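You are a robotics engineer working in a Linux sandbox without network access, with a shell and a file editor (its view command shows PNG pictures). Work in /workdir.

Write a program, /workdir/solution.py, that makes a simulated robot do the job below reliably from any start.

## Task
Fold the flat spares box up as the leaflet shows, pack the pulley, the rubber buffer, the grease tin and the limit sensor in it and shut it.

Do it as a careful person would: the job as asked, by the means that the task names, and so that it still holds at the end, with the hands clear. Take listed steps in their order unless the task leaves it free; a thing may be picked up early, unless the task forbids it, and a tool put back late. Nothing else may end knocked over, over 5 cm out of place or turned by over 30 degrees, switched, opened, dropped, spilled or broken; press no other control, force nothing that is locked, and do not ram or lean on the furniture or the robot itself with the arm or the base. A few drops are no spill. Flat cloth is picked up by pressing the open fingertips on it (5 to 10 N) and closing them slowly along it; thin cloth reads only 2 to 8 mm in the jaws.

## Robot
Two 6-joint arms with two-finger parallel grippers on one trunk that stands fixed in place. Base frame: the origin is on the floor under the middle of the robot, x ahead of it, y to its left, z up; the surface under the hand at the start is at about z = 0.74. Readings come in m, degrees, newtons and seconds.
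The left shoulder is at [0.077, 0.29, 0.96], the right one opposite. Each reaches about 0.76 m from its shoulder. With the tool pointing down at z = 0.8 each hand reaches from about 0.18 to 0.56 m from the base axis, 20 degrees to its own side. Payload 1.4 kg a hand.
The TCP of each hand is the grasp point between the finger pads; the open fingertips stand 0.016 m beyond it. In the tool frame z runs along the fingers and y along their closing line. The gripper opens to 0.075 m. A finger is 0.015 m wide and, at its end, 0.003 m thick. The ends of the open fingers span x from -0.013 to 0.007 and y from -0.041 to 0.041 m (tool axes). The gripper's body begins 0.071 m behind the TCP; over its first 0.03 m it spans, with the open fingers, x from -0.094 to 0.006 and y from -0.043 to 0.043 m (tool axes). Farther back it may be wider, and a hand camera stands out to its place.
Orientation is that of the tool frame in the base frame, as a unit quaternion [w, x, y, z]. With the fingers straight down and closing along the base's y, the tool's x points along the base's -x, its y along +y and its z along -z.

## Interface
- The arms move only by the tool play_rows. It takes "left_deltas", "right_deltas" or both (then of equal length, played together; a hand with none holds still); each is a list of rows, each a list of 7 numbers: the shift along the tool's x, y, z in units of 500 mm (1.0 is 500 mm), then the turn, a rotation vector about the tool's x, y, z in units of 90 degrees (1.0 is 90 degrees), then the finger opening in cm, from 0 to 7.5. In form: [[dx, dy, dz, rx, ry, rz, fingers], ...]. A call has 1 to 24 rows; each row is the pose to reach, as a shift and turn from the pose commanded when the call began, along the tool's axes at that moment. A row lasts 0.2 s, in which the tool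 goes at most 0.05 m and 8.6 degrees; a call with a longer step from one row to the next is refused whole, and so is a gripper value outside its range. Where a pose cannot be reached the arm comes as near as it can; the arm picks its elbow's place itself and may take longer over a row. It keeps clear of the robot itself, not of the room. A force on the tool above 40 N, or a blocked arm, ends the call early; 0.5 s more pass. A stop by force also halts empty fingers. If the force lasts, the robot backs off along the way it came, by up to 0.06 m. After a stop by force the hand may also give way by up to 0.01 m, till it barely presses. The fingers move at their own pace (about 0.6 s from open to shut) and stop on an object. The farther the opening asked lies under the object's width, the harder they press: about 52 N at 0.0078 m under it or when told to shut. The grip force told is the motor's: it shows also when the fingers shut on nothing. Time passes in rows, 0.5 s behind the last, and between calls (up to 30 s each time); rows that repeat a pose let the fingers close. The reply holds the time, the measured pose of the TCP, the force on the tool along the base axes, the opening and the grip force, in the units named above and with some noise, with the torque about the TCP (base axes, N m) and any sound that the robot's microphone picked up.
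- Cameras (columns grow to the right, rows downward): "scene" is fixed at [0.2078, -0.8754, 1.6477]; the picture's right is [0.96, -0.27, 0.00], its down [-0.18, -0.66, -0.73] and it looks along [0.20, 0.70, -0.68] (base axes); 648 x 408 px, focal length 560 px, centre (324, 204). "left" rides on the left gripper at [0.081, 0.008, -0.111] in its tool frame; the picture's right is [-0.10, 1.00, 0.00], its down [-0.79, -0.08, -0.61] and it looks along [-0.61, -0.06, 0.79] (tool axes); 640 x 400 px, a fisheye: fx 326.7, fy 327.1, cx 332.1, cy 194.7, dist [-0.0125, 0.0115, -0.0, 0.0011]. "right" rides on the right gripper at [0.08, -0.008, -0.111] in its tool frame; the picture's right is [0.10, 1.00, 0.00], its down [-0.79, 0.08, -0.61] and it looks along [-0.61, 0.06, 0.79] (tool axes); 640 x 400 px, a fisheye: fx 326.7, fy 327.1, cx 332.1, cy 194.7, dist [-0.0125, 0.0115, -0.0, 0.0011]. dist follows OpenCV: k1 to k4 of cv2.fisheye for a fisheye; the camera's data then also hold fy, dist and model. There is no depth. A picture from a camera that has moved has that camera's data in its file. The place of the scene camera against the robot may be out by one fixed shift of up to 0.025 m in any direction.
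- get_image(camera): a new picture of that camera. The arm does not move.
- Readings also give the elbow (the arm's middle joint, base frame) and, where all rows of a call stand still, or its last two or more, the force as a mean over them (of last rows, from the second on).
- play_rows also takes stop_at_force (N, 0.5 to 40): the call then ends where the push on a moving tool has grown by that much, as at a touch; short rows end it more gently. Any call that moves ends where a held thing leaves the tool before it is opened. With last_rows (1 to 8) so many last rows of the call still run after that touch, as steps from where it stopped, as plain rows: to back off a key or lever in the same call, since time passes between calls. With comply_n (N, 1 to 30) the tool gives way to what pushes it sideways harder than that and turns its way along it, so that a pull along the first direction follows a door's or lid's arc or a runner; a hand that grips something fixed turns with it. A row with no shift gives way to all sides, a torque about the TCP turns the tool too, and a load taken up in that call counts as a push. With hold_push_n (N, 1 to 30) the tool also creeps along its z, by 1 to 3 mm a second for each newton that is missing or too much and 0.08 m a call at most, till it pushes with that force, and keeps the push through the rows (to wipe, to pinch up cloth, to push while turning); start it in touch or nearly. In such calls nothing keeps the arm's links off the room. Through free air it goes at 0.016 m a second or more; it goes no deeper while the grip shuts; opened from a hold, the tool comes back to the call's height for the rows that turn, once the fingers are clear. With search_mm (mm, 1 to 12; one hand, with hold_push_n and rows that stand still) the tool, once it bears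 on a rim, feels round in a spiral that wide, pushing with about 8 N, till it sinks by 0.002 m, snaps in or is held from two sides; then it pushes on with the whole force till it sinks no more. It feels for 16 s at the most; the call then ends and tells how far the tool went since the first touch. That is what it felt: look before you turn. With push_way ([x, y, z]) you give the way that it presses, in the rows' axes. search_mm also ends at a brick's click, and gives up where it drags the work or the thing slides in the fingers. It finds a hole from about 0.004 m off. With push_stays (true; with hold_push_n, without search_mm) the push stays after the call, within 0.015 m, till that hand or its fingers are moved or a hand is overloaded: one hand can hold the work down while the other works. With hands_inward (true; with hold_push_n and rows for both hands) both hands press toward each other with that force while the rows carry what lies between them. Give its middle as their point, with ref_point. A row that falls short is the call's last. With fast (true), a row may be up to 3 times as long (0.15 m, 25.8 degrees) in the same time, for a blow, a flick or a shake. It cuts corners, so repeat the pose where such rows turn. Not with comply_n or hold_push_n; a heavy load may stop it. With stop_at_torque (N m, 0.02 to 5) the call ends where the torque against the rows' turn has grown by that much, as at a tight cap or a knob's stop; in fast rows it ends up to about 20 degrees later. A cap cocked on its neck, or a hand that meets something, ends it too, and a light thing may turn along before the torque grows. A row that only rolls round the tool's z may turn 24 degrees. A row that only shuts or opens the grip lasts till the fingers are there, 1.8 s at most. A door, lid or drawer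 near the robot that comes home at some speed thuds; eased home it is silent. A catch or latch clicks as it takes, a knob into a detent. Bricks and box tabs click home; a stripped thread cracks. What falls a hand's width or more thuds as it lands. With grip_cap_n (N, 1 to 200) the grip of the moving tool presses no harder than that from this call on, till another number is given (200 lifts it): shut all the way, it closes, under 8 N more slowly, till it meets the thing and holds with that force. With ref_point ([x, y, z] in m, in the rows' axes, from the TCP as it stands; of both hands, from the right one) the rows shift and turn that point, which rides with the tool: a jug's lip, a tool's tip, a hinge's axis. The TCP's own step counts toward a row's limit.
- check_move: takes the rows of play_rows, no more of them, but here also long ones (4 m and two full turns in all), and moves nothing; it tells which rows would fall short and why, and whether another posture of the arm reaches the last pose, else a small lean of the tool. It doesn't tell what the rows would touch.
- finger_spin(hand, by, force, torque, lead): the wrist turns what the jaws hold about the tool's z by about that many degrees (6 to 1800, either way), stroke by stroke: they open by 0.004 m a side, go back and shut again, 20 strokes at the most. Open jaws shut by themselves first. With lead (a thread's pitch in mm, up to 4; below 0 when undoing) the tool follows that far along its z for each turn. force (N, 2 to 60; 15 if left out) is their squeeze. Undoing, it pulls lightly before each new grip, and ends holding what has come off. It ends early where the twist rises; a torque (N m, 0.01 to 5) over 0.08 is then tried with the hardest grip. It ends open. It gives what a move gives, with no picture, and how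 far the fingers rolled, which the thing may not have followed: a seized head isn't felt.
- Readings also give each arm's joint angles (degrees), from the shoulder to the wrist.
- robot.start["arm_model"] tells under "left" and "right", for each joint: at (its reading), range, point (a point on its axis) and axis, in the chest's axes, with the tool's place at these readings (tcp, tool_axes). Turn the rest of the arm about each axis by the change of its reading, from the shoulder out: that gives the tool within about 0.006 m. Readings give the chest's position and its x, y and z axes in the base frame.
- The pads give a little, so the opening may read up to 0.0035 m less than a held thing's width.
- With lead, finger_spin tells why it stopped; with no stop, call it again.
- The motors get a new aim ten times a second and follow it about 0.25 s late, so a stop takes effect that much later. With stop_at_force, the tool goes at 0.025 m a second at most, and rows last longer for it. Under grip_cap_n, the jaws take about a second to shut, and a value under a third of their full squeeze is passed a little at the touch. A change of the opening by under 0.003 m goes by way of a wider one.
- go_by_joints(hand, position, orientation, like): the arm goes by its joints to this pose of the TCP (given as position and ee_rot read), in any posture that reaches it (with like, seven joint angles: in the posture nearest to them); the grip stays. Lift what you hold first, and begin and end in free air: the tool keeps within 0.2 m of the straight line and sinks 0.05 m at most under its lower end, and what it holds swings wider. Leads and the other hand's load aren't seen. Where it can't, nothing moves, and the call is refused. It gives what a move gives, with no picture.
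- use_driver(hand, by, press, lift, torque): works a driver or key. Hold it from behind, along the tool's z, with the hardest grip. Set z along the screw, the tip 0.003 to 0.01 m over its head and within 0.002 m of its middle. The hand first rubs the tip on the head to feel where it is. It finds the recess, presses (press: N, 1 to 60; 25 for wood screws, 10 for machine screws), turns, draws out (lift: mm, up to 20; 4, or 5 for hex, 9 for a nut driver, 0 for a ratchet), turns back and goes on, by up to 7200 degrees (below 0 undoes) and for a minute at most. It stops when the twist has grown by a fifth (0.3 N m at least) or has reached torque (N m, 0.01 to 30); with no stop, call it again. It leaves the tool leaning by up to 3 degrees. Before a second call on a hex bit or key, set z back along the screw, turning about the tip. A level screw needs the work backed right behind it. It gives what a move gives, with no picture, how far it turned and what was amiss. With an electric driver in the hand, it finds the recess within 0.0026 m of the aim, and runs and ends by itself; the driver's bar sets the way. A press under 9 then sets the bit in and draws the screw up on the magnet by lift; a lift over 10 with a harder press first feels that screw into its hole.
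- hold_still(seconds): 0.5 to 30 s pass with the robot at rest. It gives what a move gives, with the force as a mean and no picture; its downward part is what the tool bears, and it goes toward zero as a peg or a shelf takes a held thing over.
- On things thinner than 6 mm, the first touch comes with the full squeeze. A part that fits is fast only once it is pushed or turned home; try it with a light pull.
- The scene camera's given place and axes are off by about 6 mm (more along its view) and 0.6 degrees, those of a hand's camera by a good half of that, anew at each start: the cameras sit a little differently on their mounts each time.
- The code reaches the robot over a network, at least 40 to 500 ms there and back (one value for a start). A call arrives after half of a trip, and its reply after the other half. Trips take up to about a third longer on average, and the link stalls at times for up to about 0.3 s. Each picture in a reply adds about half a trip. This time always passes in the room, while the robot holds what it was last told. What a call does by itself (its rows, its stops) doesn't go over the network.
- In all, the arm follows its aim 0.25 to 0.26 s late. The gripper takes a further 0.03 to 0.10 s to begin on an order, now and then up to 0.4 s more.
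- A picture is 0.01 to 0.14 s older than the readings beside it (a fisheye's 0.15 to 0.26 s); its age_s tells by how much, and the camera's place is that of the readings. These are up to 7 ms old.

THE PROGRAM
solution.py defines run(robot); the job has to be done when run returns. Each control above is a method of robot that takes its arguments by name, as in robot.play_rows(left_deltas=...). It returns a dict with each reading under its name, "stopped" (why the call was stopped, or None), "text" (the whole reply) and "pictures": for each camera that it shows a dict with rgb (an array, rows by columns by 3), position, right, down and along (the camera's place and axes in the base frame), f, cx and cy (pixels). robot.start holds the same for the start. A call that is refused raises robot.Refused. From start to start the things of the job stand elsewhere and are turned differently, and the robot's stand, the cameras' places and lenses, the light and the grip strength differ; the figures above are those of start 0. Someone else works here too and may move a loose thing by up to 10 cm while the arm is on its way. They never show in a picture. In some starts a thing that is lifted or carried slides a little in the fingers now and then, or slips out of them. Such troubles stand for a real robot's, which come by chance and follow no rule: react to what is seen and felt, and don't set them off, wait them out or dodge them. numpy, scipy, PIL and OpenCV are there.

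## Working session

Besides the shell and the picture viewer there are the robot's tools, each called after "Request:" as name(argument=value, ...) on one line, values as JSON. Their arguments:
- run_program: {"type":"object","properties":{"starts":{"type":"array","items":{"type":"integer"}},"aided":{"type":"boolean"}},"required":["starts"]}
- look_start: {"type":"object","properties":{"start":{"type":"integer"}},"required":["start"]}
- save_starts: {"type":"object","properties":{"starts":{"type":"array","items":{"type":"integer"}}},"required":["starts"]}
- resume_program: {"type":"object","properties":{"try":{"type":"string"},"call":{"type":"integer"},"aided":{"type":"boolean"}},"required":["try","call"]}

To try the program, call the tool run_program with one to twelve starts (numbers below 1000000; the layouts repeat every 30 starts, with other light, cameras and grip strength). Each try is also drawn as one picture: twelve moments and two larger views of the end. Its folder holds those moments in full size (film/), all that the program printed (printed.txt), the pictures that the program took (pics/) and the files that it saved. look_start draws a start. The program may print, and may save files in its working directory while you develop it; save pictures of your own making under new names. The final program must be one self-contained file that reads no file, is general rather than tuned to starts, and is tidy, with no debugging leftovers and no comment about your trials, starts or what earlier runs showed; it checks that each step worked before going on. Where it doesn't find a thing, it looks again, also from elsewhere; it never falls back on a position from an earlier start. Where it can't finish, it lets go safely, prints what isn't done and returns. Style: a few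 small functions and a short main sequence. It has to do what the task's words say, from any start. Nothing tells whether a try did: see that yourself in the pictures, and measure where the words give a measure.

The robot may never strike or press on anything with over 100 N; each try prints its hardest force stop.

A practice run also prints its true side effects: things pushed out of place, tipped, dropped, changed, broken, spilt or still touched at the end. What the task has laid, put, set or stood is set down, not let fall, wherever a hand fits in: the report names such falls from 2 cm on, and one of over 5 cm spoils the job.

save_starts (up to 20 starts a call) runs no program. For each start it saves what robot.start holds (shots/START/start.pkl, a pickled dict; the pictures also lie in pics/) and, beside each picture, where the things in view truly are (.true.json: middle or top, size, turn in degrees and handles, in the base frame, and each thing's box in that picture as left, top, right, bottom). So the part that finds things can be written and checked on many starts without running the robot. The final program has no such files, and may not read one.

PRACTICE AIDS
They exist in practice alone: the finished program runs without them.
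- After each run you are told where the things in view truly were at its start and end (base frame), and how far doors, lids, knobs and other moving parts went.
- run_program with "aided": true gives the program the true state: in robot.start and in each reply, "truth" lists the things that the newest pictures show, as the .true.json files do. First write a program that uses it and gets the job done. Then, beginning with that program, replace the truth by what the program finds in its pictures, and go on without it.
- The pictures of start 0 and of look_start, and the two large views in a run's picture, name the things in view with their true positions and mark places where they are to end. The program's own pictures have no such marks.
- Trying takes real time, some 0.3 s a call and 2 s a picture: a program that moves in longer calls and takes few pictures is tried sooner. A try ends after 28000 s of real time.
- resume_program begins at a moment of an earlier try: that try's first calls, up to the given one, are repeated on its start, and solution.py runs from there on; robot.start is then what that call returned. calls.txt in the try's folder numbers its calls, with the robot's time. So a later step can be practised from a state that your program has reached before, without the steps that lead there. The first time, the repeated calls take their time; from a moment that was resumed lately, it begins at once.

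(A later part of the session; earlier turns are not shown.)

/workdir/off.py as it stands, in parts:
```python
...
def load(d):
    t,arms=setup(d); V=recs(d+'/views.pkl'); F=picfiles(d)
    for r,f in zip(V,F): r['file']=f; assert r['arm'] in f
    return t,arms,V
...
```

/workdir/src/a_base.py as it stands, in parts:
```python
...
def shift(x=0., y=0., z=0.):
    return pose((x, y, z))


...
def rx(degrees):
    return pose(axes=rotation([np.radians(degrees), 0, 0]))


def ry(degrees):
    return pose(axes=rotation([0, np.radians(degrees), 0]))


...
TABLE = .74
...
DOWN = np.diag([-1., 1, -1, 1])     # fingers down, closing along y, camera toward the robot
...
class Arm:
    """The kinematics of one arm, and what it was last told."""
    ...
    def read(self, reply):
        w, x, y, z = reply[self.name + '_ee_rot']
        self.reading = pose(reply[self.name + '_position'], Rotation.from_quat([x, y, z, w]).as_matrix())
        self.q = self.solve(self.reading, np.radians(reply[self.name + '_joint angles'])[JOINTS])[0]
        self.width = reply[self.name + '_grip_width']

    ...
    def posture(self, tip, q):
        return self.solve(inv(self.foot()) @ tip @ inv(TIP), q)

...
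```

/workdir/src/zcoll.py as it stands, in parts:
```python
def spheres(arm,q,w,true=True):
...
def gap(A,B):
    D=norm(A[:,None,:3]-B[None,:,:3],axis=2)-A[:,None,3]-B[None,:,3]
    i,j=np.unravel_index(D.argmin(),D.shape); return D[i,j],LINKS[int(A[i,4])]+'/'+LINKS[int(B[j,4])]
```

Request:
run_program(starts=[7,10,17,18,26], aided=true)

```text
start 7: the program ran to its end; ended at 292 s after 143 calls; force stops 0; side effects: none; picture: runs/071_start7/film.png
truly, at the start (base frame, m): flat spares box middle [0.352, 0.1, 0.741], turned 174.0 degrees; pulley middle [0.607, 0.163, 0.749], turned -166.0 degrees; flat spares box inside top [0.352, 0.099, 0.743], turned 174.0 degrees; rubber buffer middle [0.526, 0.173, 0.749], turned -25.0 degrees; grease tin middle [0.549, -0.06, 0.749], turned 99.0 degrees; limit sensor middle [0.546, -0.153, 0.748], turned -179.0 degrees; flat spares box front wall middle [0.362, 0.2, 0.741], turned to -0.0 degrees (shut 90.0, open 0.0); flat spares box wall top middle [0.365, 0.227, 0.741], turned to -0.0 degrees (shut 90.0, open 0.0); flat spares box inner wall middle [0.367, 0.253, 0.741], turned to 0.0 degrees (shut 90.0, open 0.0); flat spares box left front ear middle [0.457, 0.193, 0.741], turned to -0.0 degrees (shut 90.0, open 0.0); flat spares box right front ear middle [0.268, 0.212, 0.741], turned to -0.0 degrees (shut 90.0, open 0.0); flat spares box left side middle [0.446, 0.091, 0.741], turned to -0.0 degrees (shut 90.0, open 0.0); flat spares box right side middle [0.257, 0.11, 0.741], turned to -0.0 degrees (shut 90.0, open 0.0); white guide roller middle [0.375, 0.39, 0.746], turned -90.0 degrees; white guide roller middle [0.45, 0.39, 0.746], turned -90.0 degrees; flat spares box back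 wall middle [0.342, 0.0, 0.741], turned to -0.0 degrees (shut 90.0, open 0.0)
truly, at the end (base frame, m): flat spares box middle [0.351, 0.034, 0.741], turned 180.0 degrees; pulley middle [0.607, 0.163, 0.749], turned -166.0 degrees; flat spares box inside top [0.351, 0.032, 0.743], turned 180.0 degrees; rubber buffer middle [0.526, 0.173, 0.749], turned -25.0 degrees; limit sensor middle [0.546, -0.153, 0.748], turned -179.0 degrees; flat spares box lid flap middle [0.35, -0.252, 0.742], turned to 0.5 degrees (shut 90.0, open 0.0); flat spares box wall top middle [0.351, 0.141, 0.781], turned to 26.6 degrees (shut 90.0, open 0.0); flat spares box inner wall middle [0.351, 0.124, 0.8], turned to 62.6 degrees (shut 90.0, open 0.0); flat spares box right lid wing middle [0.266, -0.164, 0.742], turned to 0.4 degrees (shut 90.0, open 0.0); flat spares box lid middle [0.351, -0.161, 0.742], turned to -0.2 degrees (shut 90.0, open 0.0); flat spares box right front ear middle [0.305, 0.112, 0.769], turned to 81.1 degrees (shut 90.0, open 0.0); flat spares box front wall middle [0.351, 0.126, 0.76], turned to 50.8 degrees (shut 90.0, open 0.0); flat spares box left front ear middle [0.398, 0.112, 0.769], turned to 80.4 degrees (shut 90.0, open 0.0); flat spares box left lid wing middle [0.436, -0.164, 0.742], turned to 0.5 degrees (shut 90.0, open 0.0); white guide roller middle [0.375, 0.39, 0.746], turned -90.0 degrees; flat spares box right back ear middle [0.3, -0.049, 0.768], turned to 67.3 degrees (shut 90.0, open 0.0)
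truly, parts that move: flat spares box front wall turns from 90 (shut) to 0 (open) degrees: -0 at the start, -0.1 to 90 on the way, 50.8 at the end; flat spares box wall top turns from 90 (shut) to 0 (open) degrees: -0 at the start, -0 to 69.9 on the way, 26.6 at the end; flat spares box inner wall turns from 90 (shut) to 0 (open) degrees: 0 at the start, 0 to 110.2 on the way, 62.6 at the end; flat spares box left front ear turns from 90 (shut) to 0 (open) degrees: -0 at the start, -19 to 144.2 on the way, 80.4 at the end; flat spares box right front ear turns from 90 (shut) to 0 (open) degrees: -0 at the start, -23.8 to 137.9 on the way, 81.1 at the end; flat spares box left side turns from 90 (shut) to 0 (open) degrees: -0 at the start, -0 to 143.7 on the way, 81.4 at the end; flat spares box right side turns from 90 (shut) to 0 (open) degrees: -0 at the start, -0 to 145.6 on the way, 82.4 at the end; flat spares box back wall turns from 90 (shut) to 0 (open) degrees: -0 at the start, -0.1 to 0.5 on the way, 0.2 at the end

start 10: the program ran to its end; ended at 303 s after 164 calls; force stops 0; side effects: none; picture: runs/071_start10/film.png
truly, at the start (base frame, m): flat spares box middle [0.342, 0.135, 0.741], turned -168.0 degrees; pulley middle [0.595, 0.299, 0.749], turned -13.0 degrees; flat spares box inside top [0.342, 0.133, 0.743], turned -168.0 degrees; rubber buffer middle [0.538, 0.063, 0.749], turned 164.0 degrees; grease tin middle [0.586, -0.035, 0.749], turned -167.0 degrees; limit sensor middle [0.593, -0.138, 0.748], turned -88.0 degrees; orange t-shirt middle [0.46, -0.608, 0.766], its own corners (two of the hem, then the upper outer ends) [[0.405, -0.631, 0.746], [0.43, -0.584, 0.742], [0.469, -0.642, 0.741], [0.458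, -0.462, 0.747]], the middle of its top edge [0.499, -0.57, 0.742], 20% lying open; flat spares box front wall middle [0.32, 0.233, 0.741], turned to -0.0 degrees (shut 90.0, open 0.0); flat spares box wall top middle [0.314, 0.259, 0.741], turned to -0.0 degrees (shut 90.0, open 0.0); flat spares box inner wall middle [0.309, 0.285, 0.741], turned to 0.0 degrees (shut 90.0, open 0.0); flat spares box left front ear middle [0.413, 0.255, 0.741], turned to -0.0 degrees (shut 90.0, open 0.0); flat spares box right front ear middle [0.227, 0.214, 0.741], turned to -0.0 degrees (shut 90.0, open 0.0); flat spares box left side middle [0.435, 0.155, 0.741], turned to -0.0 degrees (shut 90.0, open 0.0); flat spares box right side middle [0.249, 0.114, 0.741], turned to -0.0 degrees (shut 90.0, open 0.0); white guide roller middle [0.375, 0.39, 0.746], turned -90.0 degrees; flat spares box back wall middle [0.363, 0.037, 0.741], turned to -0.0 degrees (shut 90.0, open 0.0)
truly, at the end (base frame, m): flat spares box middle [0.358, 0.027, 0.741], turned -180.0 degrees; pulley middle [0.595, 0.299, 0.749], turned -13.0 degrees; flat spares box inside top [0.358, 0.025, 0.743], turned -180.0 degrees; rubber buffer middle [0.538, 0.063, 0.749], turned 164.0 degrees; grease tin middle [0.586, -0.035, 0.749], turned -167.0 degrees; limit sensor middle [0.593, -0.138, 0.748], turned -88.0 degrees; flat spares box lid flap middle [0.36, -0.259, 0.742], turned to 0.7 degrees (shut 90.0, open 0.0); flat spares box inner wall middle [0.358, 0.118, 0.804], turned to 35.7 degrees (shut 90.0, open 0.0); flat spares box wall top middle [0.358, 0.132, 0.782], turned to 40.0 degrees (shut 90.0, open 0.0); flat spares box right lid wing middle [0.274, -0.172, 0.742], turned to 0.4 degrees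 (shut 90.0, open 0.0); flat spares box lid middle [0.359, -0.168, 0.742], turned to -0.1 degrees (shut 90.0, open 0.0); flat spares box right front ear middle [0.311, 0.105, 0.769], turned to 80.2 degrees (shut 90.0, open 0.0); flat spares box front wall middle [0.358, 0.118, 0.76], turned to 52.3 degrees (shut 90.0, open 0.0); flat spares box left front ear middle [0.407, 0.107, 0.771], turned to 77.7 degrees (shut 90.0, open 0.0); flat spares box left lid wing middle [0.444, -0.171, 0.742], turned to 0.3 degrees (shut 90.0, open 0.0); white guide roller middle [0.375, 0.39, 0.746], turned -90.0 degrees
truly, parts that move: flat spares box front wall turns from 90 (shut) to 0 (open) degrees: -0 at the start, -0.1 to 94.1 on the way, 52.3 at the end; flat spares box wall top turns from 90 (shut) to 0 (open) degrees: -0 at the start, -0 to 74.4 on the way, 40 at the end; flat spares box inner wall turns from 90 (shut) to 0 (open) degrees: 0 at the start, 0 to 66.4 on the way, 35.7 at the end; flat spares box left front ear turns from 90 (shut) to 0 (open) degrees: -0 at the start, -3.1 to 138.1 on the way, 77.7 at the end; flat spares box right front ear turns from 90 (shut) to 0 (open) degrees: -0 at the start, -17.7 to 136 on the way, 80.2 at the end; flat spares box left side turns from 90 (shut) to 0 (open) degrees: -0 at the start, -0 to 136 on the way, 77.1 at the end; flat spares box right side turns from 90 (shut) to 0 (open) degrees: -0 at the start, -0 to 143 on the way, 80.6 at the end; flat spares box back wall turns from 90 (shut) to 0 (open) degrees: -0 at the start, -0.1 to 0.4 on the way, 0.1 at the end

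start 17: the program ran to its end; ended at 241 s after 142 calls; force stops 0; side effects: none; picture: runs/071_start17/film.png
truly, at the start (base frame, m): flat spares box middle [0.336, 0.01, 0.741], turned 165.0 degrees; pulley middle [0.525, 0.163, 0.749], turned 140.0 degrees; flat spares box inside top [0.336, 0.008, 0.743], turned 165.0 degrees; rubber buffer middle [0.537, 0.037, 0.749], turned 161.0 degrees; grease tin middle [0.576, -0.073, 0.749], turned -169.0 degrees; limit sensor middle [0.563, -0.137, 0.748], turned 100.0 degrees; flat spares box left lid wing middle [0.365, -0.204, 0.741], turned to 0.0 degrees (shut 90.0, open 0.0); flat spares box right front ear middle [0.272, 0.134, 0.741], turned to -0.0 degrees (shut 90.0, open 0.0); flat spares box front wall middle [0.363, 0.107, 0.741], turned to -0.0 degrees (shut 90.0, open 0.0); flat spares box wall top middle [0.37, 0.133, 0.741], turned to -0.0 degrees (shut 90.0, open 0.0); flat spares box lid middle [0.284, -0.178, 0.741], turned to 0.0 degrees (shut 90.0, open 0.0); flat spares box inner wall middle [0.377, 0.158, 0.741], turned to 0.0 degrees (shut 90.0, open 0.0); flat spares box left back ear middle [0.401, -0.111, 0.741], turned to 0.0 degrees (shut 90.0, open 0.0); flat spares box right side middle [0.245, 0.035, 0.741], turned to -0.0 degrees (shut 90.0, open 0.0); flat spares box back wall middle [0.31, -0.087, 0.741], turned to -0.0 degrees (shut 90.0, open 0.0); flat spares box lid flap middle [0.26, -0.265, 0.741], turned to 0.0 degrees (shut 90.0, open 0.0)
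truly, at the end (base frame, m): flat spares box middle [0.358, 0.033, 0.742], turned 178.0 degrees; pulley middle [0.525, 0.163, 0.749], turned 140.0 degrees; flat spares box inside top [0.358, 0.031, 0.743], turned 178.0 degrees; rubber buffer middle [0.537, 0.037, 0.749], turned 161.0 degrees; limit sensor middle [0.563, -0.137, 0.748], turned 100.0 degrees; flat spares box lid flap middle [0.348, -0.252, 0.742], turned to 0.5 degrees (shut 90.0, open 0.0); white guide roller middle [0.375, 0.29, 0.746], turned -90.0 degrees; flat spares box wall top middle [0.362, 0.14, 0.782], turned to 27.0 degrees (shut 90.0, open 0.0); flat spares box lid middle [0.351, -0.162, 0.741], turned to 0.0 degrees (shut 90.0, open 0.0); orange bridge bar middle [0.3, 0.33, 0.744], turned 0.0 degrees; flat spares box inner wall middle [0.361, 0.12, 0.797], turned to 70.9 degrees (shut 90.0, open 0.0); flat spares box right lid wing middle [0.266, -0.162, 0.742], turned to 0.4 degrees (shut 90.0, open 0.0); flat spares box right front ear middle [0.314, 0.113, 0.769], turned to 80.4 degrees (shut 90.0, open 0.0); flat spares box front wall middle [0.361, 0.124, 0.76], turned to 51.3 degrees (shut 90.0, open 0.0); brass spacer middle [0.375, 0.365, 0.746], turned -90.0 degrees; flat spares box left lid wing middle [0.436, -0.168, 0.742], turned to 0.3 degrees (shut 90.0, open 0.0)
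truly, parts that move: flat spares box left lid wing turns from 90 (shut) to 0 (open) degrees: 0 at the start, 0 to 0.4 on the way, 0.3 at the end; flat spares box right front ear turns from 90 (shut) to 0 (open) degrees: -0 at the start, -21.9 to 136.4 on the way, 80.4 at the end; flat spares box front wall turns from 90 (shut) to 0 (open) degrees: -0 at the start, -0.1 to 90.7 on the way, 51.3 at the end; flat spares box wall top turns from 90 (shut) to 0 (open) degrees: -0 at the start, -0 to 56.8 on the way, 27 at the end; flat spares box lid turns from 90 (shut) to 0 (open) degrees: 0 at the start, -0.5 to 0.1 on the way, 0 at the end; flat spares box inner wall turns from 90 (shut) to 0 (open) degrees: 0 at the start, 0 to 124.7 on the way, 70.9 at the end; flat spares box left back ear turns from 90 (shut) to 0 (open) degrees: 0 at the start, -10.6 to 142.8 on the way, 73.3 at the end; flat spares box right side turns from 90 (shut) to 0 (open) degrees: -0 at the start, -0 to 144.8 on the way, 81.2 at the end

start 18: the program ran to its end; ended at 248 s after 143 calls; force stops 0; side effects: none; picture: runs/071_start18/film.png
truly, at the start (base frame, m): flat spares box middle [0.36, 0.019, 0.741], turned -175.0 degrees; pulley middle [0.601, 0.005, 0.749], turned 83.0 degrees; flat spares box inside top [0.36, 0.018, 0.743], turned -175.0 degrees; rubber buffer middle [0.531, 0.125, 0.749], turned -149.0 degrees; grease tin middle [0.634, 0.217, 0.749], turned -13.0 degrees; limit sensor middle [0.568, -0.074, 0.748], turned 68.0 degrees; flat spares box inner wall middle [0.347, 0.173, 0.741], turned to 0.0 degrees (shut 90.0, open 0.0); flat spares box wall top middle [0.349, 0.146, 0.741], turned to -0.0 degrees (shut 90.0, open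 0.0); flat spares box front wall middle [0.351, 0.119, 0.741], turned to -0.0 degrees (shut 90.0, open 0.0); flat spares box back wall middle [0.369, -0.081, 0.741], turned to -0.0 degrees (shut 90.0, open 0.0); flat spares box right back ear middle [0.274, -0.088, 0.741], turned to 0.0 degrees (shut 90.0, open 0.0); flat spares box left front ear middle [0.446, 0.13, 0.741], turned to -0.0 degrees (shut 90.0, open 0.0); flat spares box right side middle [0.265, 0.011, 0.741], turned to -0.0 degrees (shut 90.0, open 0.0); flat spares box right front ear middle [0.257, 0.113, 0.741], turned to -0.0 degrees (shut 90.0, open 0.0); flat spares box lid middle [0.377, -0.175, 0.741], turned to 0.0 degrees (shut 90.0, open 0.0); flat spares box right lid wing middle [0.292, -0.185, 0.741], turned to 0.0 degrees (shut 90.0, open 0.0)
truly, at the end (base frame, m): flat spares box middle [0.378, 0.031, 0.741], turned 179.0 degrees; pulley middle [0.601, 0.005, 0.749], turned 83.0 degrees; flat spares box inside top [0.378, 0.029, 0.743], turned 179.0 degrees; rubber buffer middle [0.531, 0.125, 0.749], turned -149.0 degrees; grease tin middle [0.634, 0.217, 0.749], turned -13.0 degrees; limit sensor middle [0.568, -0.074, 0.748], turned 68.0 degrees; flat spares box lid flap middle [0.375, -0.255, 0.742], turned to 0.3 degrees (shut 90.0, open 0.0); flat spares box right lid wing middle [0.291, -0.166, 0.742], turned to 0.2 degrees (shut 90.0, open 0.0); flat spares box wall top middle [0.379, 0.137, 0.782], turned to 27.2 degrees (shut 90.0, open 0.0); flat spares box inner wall middle [0.379, 0.118, 0.797], turned to 70.7 degrees (shut 90.0, open 0.0); flat spares box lid middle [0.376, -0.164, 0.742], turned to -0.0 degrees (shut 90.0, open 0.0); flat spares box right front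 ear middle [0.332, 0.11, 0.769], turned to 80.0 degrees (shut 90.0, open 0.0); flat spares box front wall middle [0.379, 0.122, 0.76], turned to 51.4 degrees (shut 90.0, open 0.0); orange bridge bar middle [0.35, 0.38, 0.744], turned 0.0 degrees; white guide roller middle [0.425, 0.34, 0.746], turned -90.0 degrees; flat spares box left front ear middle [0.426, 0.109, 0.77], turned to 79.3 degrees (shut 90.0, open 0.0)
truly, parts that move: flat spares box inner wall turns from 90 (shut) to 0 (open) degrees: 0 at the start, 0 to 124.8 on the way, 70.7 at the end; flat spares box wall top turns from 90 (shut) to 0 (open) degrees: -0 at the start, -0 to 56.8 on the way, 27.2 at the end; flat spares box front wall turns from 90 (shut) to 0 (open) degrees: -0 at the start, -0.1 to 90.7 on the way, 51.4 at the end; flat spares box back wall turns from 90 (shut) to 0 (open) degrees: -0 at the start, -0.1 to 0.4 on the way, 0 at the end; flat spares box right back ear turns from 90 (shut) to 0 (open) degrees: 0 at the start, -16.4 to 132.7 on the way, 67.9 at the end; flat spares box left front ear turns from 90 (shut) to 0 (open) degrees: -0 at the start, -11.8 to 144.5 on the way, 79.3 at the end; flat spares box right side turns from 90 (shut) to 0 (open) degrees: -0 at the start, -0 to 142.5 on the way, 80.6 at the end; flat spares box right front ear turns from 90 (shut) to 0 (open) degrees: -0 at the start, -16.4 to 136.8 on the way, 80 at the end

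start 26: the program ran to its end; ended at 294 s after 169 calls; force stops 0; side effects: none; picture: runs/071_start26/film.png
truly, at the start (base frame, m): flat spares box middle [0.351, 0.028, 0.741], turned 170.0 degrees; pulley middle [0.55, 0.185, 0.749], turned 179.0 degrees; flat spares box inside top [0.351, 0.027, 0.743], turned 170.0 degrees; rubber buffer middle [0.567, -0.119, 0.749], turned -114.0 degrees; grease tin middle [0.558, 0.03, 0.749], turned -34.0 degrees; limit sensor middle [0.595, 0.126, 0.748], turned 98.0 degrees; flat spares box back wall middle [0.333, -0.07, 0.741], turned to -0.0 degrees (shut 90.0, open 0.0); flat spares box lid middle [0.316, -0.164, 0.741], turned to 0.0 degrees (shut 90.0, open 0.0); flat spares box right lid wing middle [0.232, -0.152, 0.741], turned to 0.0 degrees (shut 90.0, open 0.0); flat spares box right back ear middle [0.24, -0.053, 0.741], turned to 0.0 degrees (shut 90.0, open 0.0); flat spares box left lid wing middle [0.399, -0.182, 0.741], turned to 0.0 degrees (shut 90.0, open 0.0); flat spares box left back ear middle [0.427, -0.086, 0.741], turned to 0.0 degrees (shut 90.0, open 0.0); flat spares box inner wall middle [0.378, 0.18, 0.741], turned to 0.0 degrees (shut 90.0, open 0.0); flat spares box wall top middle [0.373, 0.154, 0.741], turned to -0.0 degrees (shut 90.0, open 0.0); flat spares box right front ear middle [0.276, 0.146, 0.741], turned to -0.0 degrees (shut 90.0, open 0.0); flat spares box lid flap middle [0.3, -0.253, 0.741], turned to 0.0 degrees (shut 90.0, open 0.0)
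truly, at the end (base frame, m): flat spares box middle [0.357, 0.03, 0.742], turned 178.0 degrees; pulley middle [0.55, 0.185, 0.749], turned 179.0 degrees; flat spares box inside top [0.357, 0.028, 0.743], turned 178.0 degrees; rubber buffer middle [0.567, -0.119, 0.749], turned -114.0 degrees; grease tin middle [0.558, 0.03, 0.749], turned -34.0 degrees; limit sensor middle [0.595, 0.126, 0.748], turned 98.0 degrees; flat spares box lid flap middle [0.346, -0.256, 0.742], turned to 0.2 degrees (shut 90.0, open 0.0); flat spares box wall top middle [0.361, 0.136, 0.782], turned to 27.2 degrees (shut 90.0, open 0.0); flat spares box lid middle [0.35, -0.166, 0.741], turned to 0.0 degrees (shut 90.0, open 0.0); flat spares box inner wall middle [0.361, 0.116, 0.797], turned to 71.5 degrees (shut 90.0, open 0.0); flat spares box right lid wing middle [0.265, -0.165, 0.742], turned to 0.3 degrees (shut 90.0, open 0.0); flat spares box right front ear middle [0.314, 0.109, 0.769], turned to 80.5 degrees (shut 90.0, open 0.0); flat spares box front wall middle [0.361, 0.121, 0.76], turned to 51.5 degrees (shut 90.0, open 0.0); flat spares box left lid wing middle [0.435, -0.172, 0.742], turned to 0.3 degrees (shut 90.0, open 0.0); flat spares box left front ear middle [0.408, 0.106, 0.77], turned to 79.5 degrees (shut 90.0, open 0.0); white guide roller middle [0.375, 0.39, 0.746], turned -90.0 degrees
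truly, parts that move: flat spares box back wall turns from 90 (shut) to 0 (open) degrees: -0 at the start, -0.2 to 0.4 on the way, -0 at the end; flat spares box lid turns from 90 (shut) to 0 (open) degrees: 0 at the start, -0.4 to 0.1 on the way, 0 at the end; flat spares box right lid wing turns from 90 (shut) to 0 (open) degrees: 0 at the start, 0 to 0.4 on the way, 0.3 at the end; flat spares box right back ear turns from 90 (shut) to 0 (open) degrees: 0 at the start, -21.3 to 136.7 on the way, 70.6 at the end; flat spares box left lid wing turns from 90 (shut) to 0 (open) degrees: 0 at the start, 0 to 0.4 on the way, 0.3 at the end; flat spares box left back ear turns from 90 (shut) to 0 (open) degrees: 0 at the start, -13.2 to 146.4 on the way, 75.7 at the end; flat spares box inner wall turns from 90 (shut) to 0 (open) degrees: 0 at the start, 0 to 123.6 on the way, 71.5 at the end; flat spares box wall top turns from 90 (shut) to 0 (open) degrees: -0 at the start, -0 to 56.9 on the way, 27.2 at the end
```

```bash
cd /workdir; ./show.sh 71 'resync|drag|push_ear|FIX|left the tool'
```

```text
== 071_start10
12 == SAVE survey [349 136 13] cpu 5
34 pry top=11(5+7) x21.4 h1.0 gap-0 end4.0; 47 pry FS=-0(0) x17.7 h1.0 gap3 end-10.7; 56 pry FS=0(0) x17.7 h1.8 gap4 end-10.7; 63 pry FS=0(0) x17.3 h1.0 gap3 end-7.7; 70 pry FS=2(1) x17.7 h1.0 gap2 end-10.2; 79 pry FS=13(12) x17.1 h1.8 gap-1 end5.3; 87 sweep FS=78(77); 96 pry NS=13(12) x17.7 h1.0 gap0 end-0.2; 105 sweep NS=81(81) NFE=0(-6) NBE=-0(-6); 106 == SAVE fold_sides [356 33 1] cpu 11
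135 == SAVE fold_ears [357 35 1] cpu 14
137 raise_front_wall top=12(6+8); 141 raise_front_wall front=22(23) top=48(37+11); 145 TR over [-4 62 45] w40.9 g1 F [-2 1 1] front=94 top=48 inner=14 FS=76 NS=77 FFE=112 NFE=110 [-4 4 1]; 154 TR near [-3 62 44] w40.9 g1 F [-1 1 1] front=89 top=57 inner=16 FS=88 NS=92 FFE=90 NFE=90 [-2 1 1]; 158 MISHAP a move was stopped; 158 UNFINISHED a move was stopped
== 071_start17
12 == SAVE survey [339 0 -17] cpu 5
34 pry top=12(2+15) x16.5 h1.0 gap-2 end-0.9; 47 pry FS=12(12) x17.5 h1.0 gap0 end6.0; 56 sweep FS=77(79); 65 pry NS=13(12) x17.8 h1.0 gap0 end8.2; 74 sweep NS=81(81) NFE=0(-9) NBE=-0(-9); 75 == SAVE fold_sides [357 29 -3] cpu 9
104 == SAVE fold_ears [357 31 -3] cpu 12
106 raise_front_wall top=13(2+15); 110 raise_front_wall front=26(27) top=51(9+38); 114 TR over [-2 61 46] w41.2 g3 F [-5 0 3] front=90 top=15 inner=61 FS=73 NS=73 FFE=103 NFE=104 [-3 -4 -1]; 123 TR near [-2 61 45] w40.9 g1 F [-1 0 3] front=89 top=17 inner=63 FS=82 NS=88 FFE=89 NFE=90 [-0 -4 0]; 127 TR roll135 [-2 63 31] w25.2 g2 F [-0 -1 8] front=90 top=21 inner=116 FS=85 NS=92 FFE=90 NFE=90 [-0 -5 0]; 129 TR roll180 [-1 69 26] w9.0 g41 F [-5 2 7] front=91 top=54 inner=124 FS=87 NS=92 FFE=90 NFE=90 [-0 -5 0]; 131 TR pinch [0 72 24] w8.4 g32 F [-1 -1 2] front=91 top=57 inner=122 FS=88 NS=92 FFE=90 NFE=90 [1 -3 0]; 133 TR off [1 73 75] w50.1 g0 F [0 -1 -4] front=51 top=27 inner=71 FS=79 NS=81 FFE=79 NFE=80 [2 -10 -1]; 138 inspect 0.78 d[-4 10 -1]  front=45(51) top=180(27+71) FFE=90(79) NS=90(81) NFE=90(80); 138 MISHAP the inner wall sprang back; 138 UNFINISHED the inner wall sprang back
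== 071_start18
12 == SAVE survey [371 17 4] cpu 5
34 pry top=17(1+18) x17.5 h1.0 gap-1 end3.3; 49 pry FS=14(13) x17.6 h1.8 gap1 end10.0; 58 sweep FS=79(80); 67 pry NS=13(13) x17.8 h1.0 gap1 end10.9; 76 sweep NS=80(81) NFE=0(-5); 77 == SAVE fold_sides [387 31 -1] cpu 9
106 == SAVE fold_ears [387 32 -0] cpu 12
108 raise_front_wall top=17(1+17); 112 raise_front_wall front=26(26) top=44(3+41); 116 TR over [-3 61 46] w40.9 g3 F [-4 0 2] front=90 top=8 inner=68 FS=74 NS=73 FFE=100 NFE=102 [-3 -2 1]; 125 TR near [-1 62 45] w40.7 g1 F [-1 0 2] front=89 top=10 inner=70 FS=83 NS=91 FFE=90 NFE=90 [-1 -2 2]; 128 TR roll135 [-1 63 31] w22.3 g36 F [3 -1 9] front=90 top=18 inner=118 FS=85 NS=92 FFE=90 NFE=90 [-1 -3 1]; 130 TR roll180 [-1 69 26] w10.3 g16 F [-0 -1 9] front=91 top=52 inner=125 FS=87 NS=92 FFE=90 NFE=90 [-1 -2 1]; 132 TR pinch [-1 70 25] w8.3 g31 F [-5 1 8] front=91 top=57 inner=122 FS=88 NS=92 FFE=90 NFE=90 [-1 -2 1]; 134 TR off [1 74 75] w49.9 g0 F [1 -1 -3] front=51 top=27 inner=71 FS=80 NS=81 FFE=79 NFE=80 [1 -7 -0]; 139 inspect 0.79 d[-2 10 -0]  front=46(51) top=180(27+71) FFE=90(79) NS=90(81) NFE=90(80); 139 MISHAP the inner wall sprang back; 139 UNFINISHED the inner wall sprang back
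== 071_start26
12 == SAVE survey [354 22 -11] cpu 5
34 pry top=17(1+18) x16.3 h1.0 gap-1 end1.5; 49 pry FS=2(1) x17.5 h1.8 gap3 end-10.1; 58 pry FS=1(0) x17.5 h1.8 gap2 end-7.5; 65 pry FS=1(0) x17.5 h1.0 gap3 end-5.4; 74 pry FS=13(12) x17.5 h1.8 gap4 end6.2; 83 sweep FS=80(80); 92 pry NS=14(13) x17.5 h1.0 gap-0 end9.6; 101 sweep NS=81(81) NFE=0(-8) NBE=-0(-8); 102 == SAVE fold_sides [357 30 -2] cpu 10
131 == SAVE fold_ears [358 31 -2] cpu 14
133 raise_front_wall top=19(1+18); 137 raise_front_wall front=27(27) top=47(4+42); 141 TR over [-3 61 46] w41.5 g1 F [-0 1 -0] front=91 top=9 inner=67 FS=74 NS=73 FFE=101 NFE=103 [-2 -3 -0]; 150 TR near [-2 62 45] w41.5 g2 F [-0 0 2] front=89 top=10 inner=70 FS=83 NS=85 FFE=89 NFE=89 [-1 -4 1]; 154 TR roll135 [-2 62 31] w25.2 g4 F [-5 1 8] front=90 top=15 inner=120 FS=84 NS=92 FFE=90 NFE=90 [-1 -6 -0]; 156 TR roll180 [-2 68 27] w10.4 g14 F [-5 0 7] front=91 top=50 inner=124 FS=87 NS=92 FFE=90 NFE=90 [-1 -6 -0]; 158 TR pinch [-2 69 26] w8.4 g30 F [3 -2 7] front=91 top=57 inner=122 FS=88 NS=92 FFE=90 NFE=90 [-1 -6 -0]; 160 TR off [0 73 76] w50.5 g0 F [-0 -1 -3] front=52 top=27 inner=72 FS=80 NS=81 FFE=80 NFE=80 [1 -10 -0]; 165 inspect 0.80 d[-3 11 0]  front=46(52) top=180(27+72) FFE=90(80) NS=90(81) NFE=90(80); 165 MISHAP the inner wall sprang back; 165 UNFINISHED the inner wall sprang back
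== 071_start7
12 == SAVE survey [358 100 -6] cpu 5
34 pry top=17(4+14) x16.8 h1.0 gap-1 end2.2; 49 pry FS=14(13) x17.4 h1.8 gap-0 end9.9; 58 sweep FS=80(81) FFE=-0(-8) FBE=-0(-8); 60 lift_edge FBE=-0(-8) NS=1(0); 67 pry FBE=-0(-8) NS=14(13) x17.6 h1.0 gap0 end9.9; 76 sweep FBE=-0(-8) NS=82(82) NFE=0(-10) NBE=0(-10); 77 == SAVE fold_sides [352 28 0] cpu 9
106 == SAVE fold_ears [352 29 0] cpu 12
108 raise_front_wall top=17(4+14); 112 raise_front_wall front=25(25) top=51(25+23); 116 TR over [-3 62 44] w41.0 g3 F [-1 1 1] front=89 top=38 inner=38 FS=77 NS=76 FFE=102 NFE=104 [-5 -1 0]; 125 TR near [-2 63 44] w40.7 g1 F [0 1 2] front=88 top=41 inner=38 FS=85 NS=92 FFE=89 NFE=90 [-4 -1 0]; 128 TR roll135 [-1 67 29] w25.4 g2 F [-2 1 5] front=87 top=65 inner=82 FS=87 NS=92 FFE=89 NFE=90 [-4 -2 0]; 130 TR roll180 [-1 70 26] w9.8 g4 F [-5 3 7] front=90 top=70 inner=109 FS=88 NS=92 FFE=90 NFE=90 [-4 -1 0]; 132 TR pinch [-1 70 26] w8.7 g28 F [-2 1 6] front=90 top=70 inner=110 FS=88 NS=92 FFE=90 NFE=90 [-4 -1 0]; 134 TR off [1 74 75] w49.8 g0 F [-3 1 -1] front=51 top=27 inner=63 FS=81 NS=82 FFE=80 NFE=81 [3 2 0]; 139 inspect 0.78 d[-7 0 -0]  front=43(51) top=180(27+63) FFE=90(80) NS=89(82) NFE=90(81); 139 MISHAP the inner wall sprang back; 139 UNFINISHED the inner wall sprang back
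```

```bash
cd /workdir; cat > t6.py <<'E'
import pickle,sys
exec(''.join(open(f'/workdir/src/{f}.py').read() for f in ('a_base','zcoll')))
st=pickle.load(open('/workdir/runs/071_start17/start.pkl','rb'))
L,R=[Arm(n,st,np.zeros(30)) for n in ('left','right')]
def S(a,tip,w):
    q,m=a.posture(tip,a.zero); return spheres(a,q,w),m,np.degrees(q).round()
for bx in (.355,.40):
  B=shift(bx,.03,TABLE)
  print('box',bx)
  for xl,ll,zl in ((-.02,0,.015),(-.02,15,.015),(-.035,0,.015),(-.035,15,.015),(-.02,15,.025),(0,15,.015),(0,25,.015)):
    a,ml,_=S(L,B@shift(xl,.072,zl)@ry(-ll)@DOWN,.012)
    out=[]
    for xr,lr,pr in ((.055,35,0),(.055,45,0),(.055,55,0),(.04,45,0),(.04,55,0),(.055,45,-10),(.055,45,10)):
        b,mr,q=S(R,B@shift(xr,.071,.052)@rx(lr)@ry(-pr)@DOWN,0)
        g=gap(a,b); out.append(f'{g[0]*1000:.0f}{g[1][0]}{g[1].split("/")[1][0]}'+('!' if mr>.001 else ''))
    print(xl,ll,zl,'!' if ml>.001 else '',out)
print(q,np.degrees(R.limits).round().tolist())
E
python3 t6.py
```

```text
box 0.355
-0.02 0 0.015  ['-18bf', '-13bf', '-5bf', '-14bf', '-6bf', '-6bf', '-16bf']
-0.02 15 0.015  ['1bb', '3bb', '11bb', '-8bb', '3bb', '18bb', '-9bb']
-0.035 0 0.015  ['-8wb', '-3bf', '3bf', '-13bf', '-5bf', '5bf', '-11bf']
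-0.035 15 0.015  ['15bb', '16bb', '23bb', '3bb', '11bb', '32bb', '1bb']
-0.02 15 0.025  ['-3bb', '2bb', '12bb', '-10bb', '3bb', '17bb', '-12bb']
0 15 0.015  ['-14bb', '-11bb', '0bb', '-14bb', '-2bb', '-0bb', '-14bb']
0 25 0.015  ['-0bb', '3bb', '13bb', '-9bb', '4bb', '18bb', '-11bb']
box 0.4
-0.02 0 0.015  ['-18bf', '-13bf', '-5bf', '-14bf', '-6bf', '-6bf', '-16bf']
-0.02 15 0.015  ['1bb', '3bb', '11bb', '-8bb', '3bb', '18bb', '-9bb']
-0.035 0 0.015  ['-8wb', '-3bf', '3bf', '-13bf', '-5bf', '5bf', '-11bf']
-0.035 15 0.015  ['15bb', '16bb', '23bb', '3bb', '11bb', '32bb', '1bb']
-0.02 15 0.025  ['-3bb', '2bb', '12bb', '-10bb', '3bb', '17bb', '-12bb']
0 15 0.015  ['-14bb', '-11bb', '0bb', '-14bb', '-2bb', '-0bb', '-14bb']
0 25 0.015  ['-0bb', '3bb', '13bb', '-9bb', '4bb', '18bb', '-11bb']
[33. 53. 84.  6. 61. 48.] [[-148.0, 173.0], [-88.0, 118.0], [16.0, 175.0], [-88.0, 88.0], [2.0, 178.0], [-118.0, 118.0]]
```

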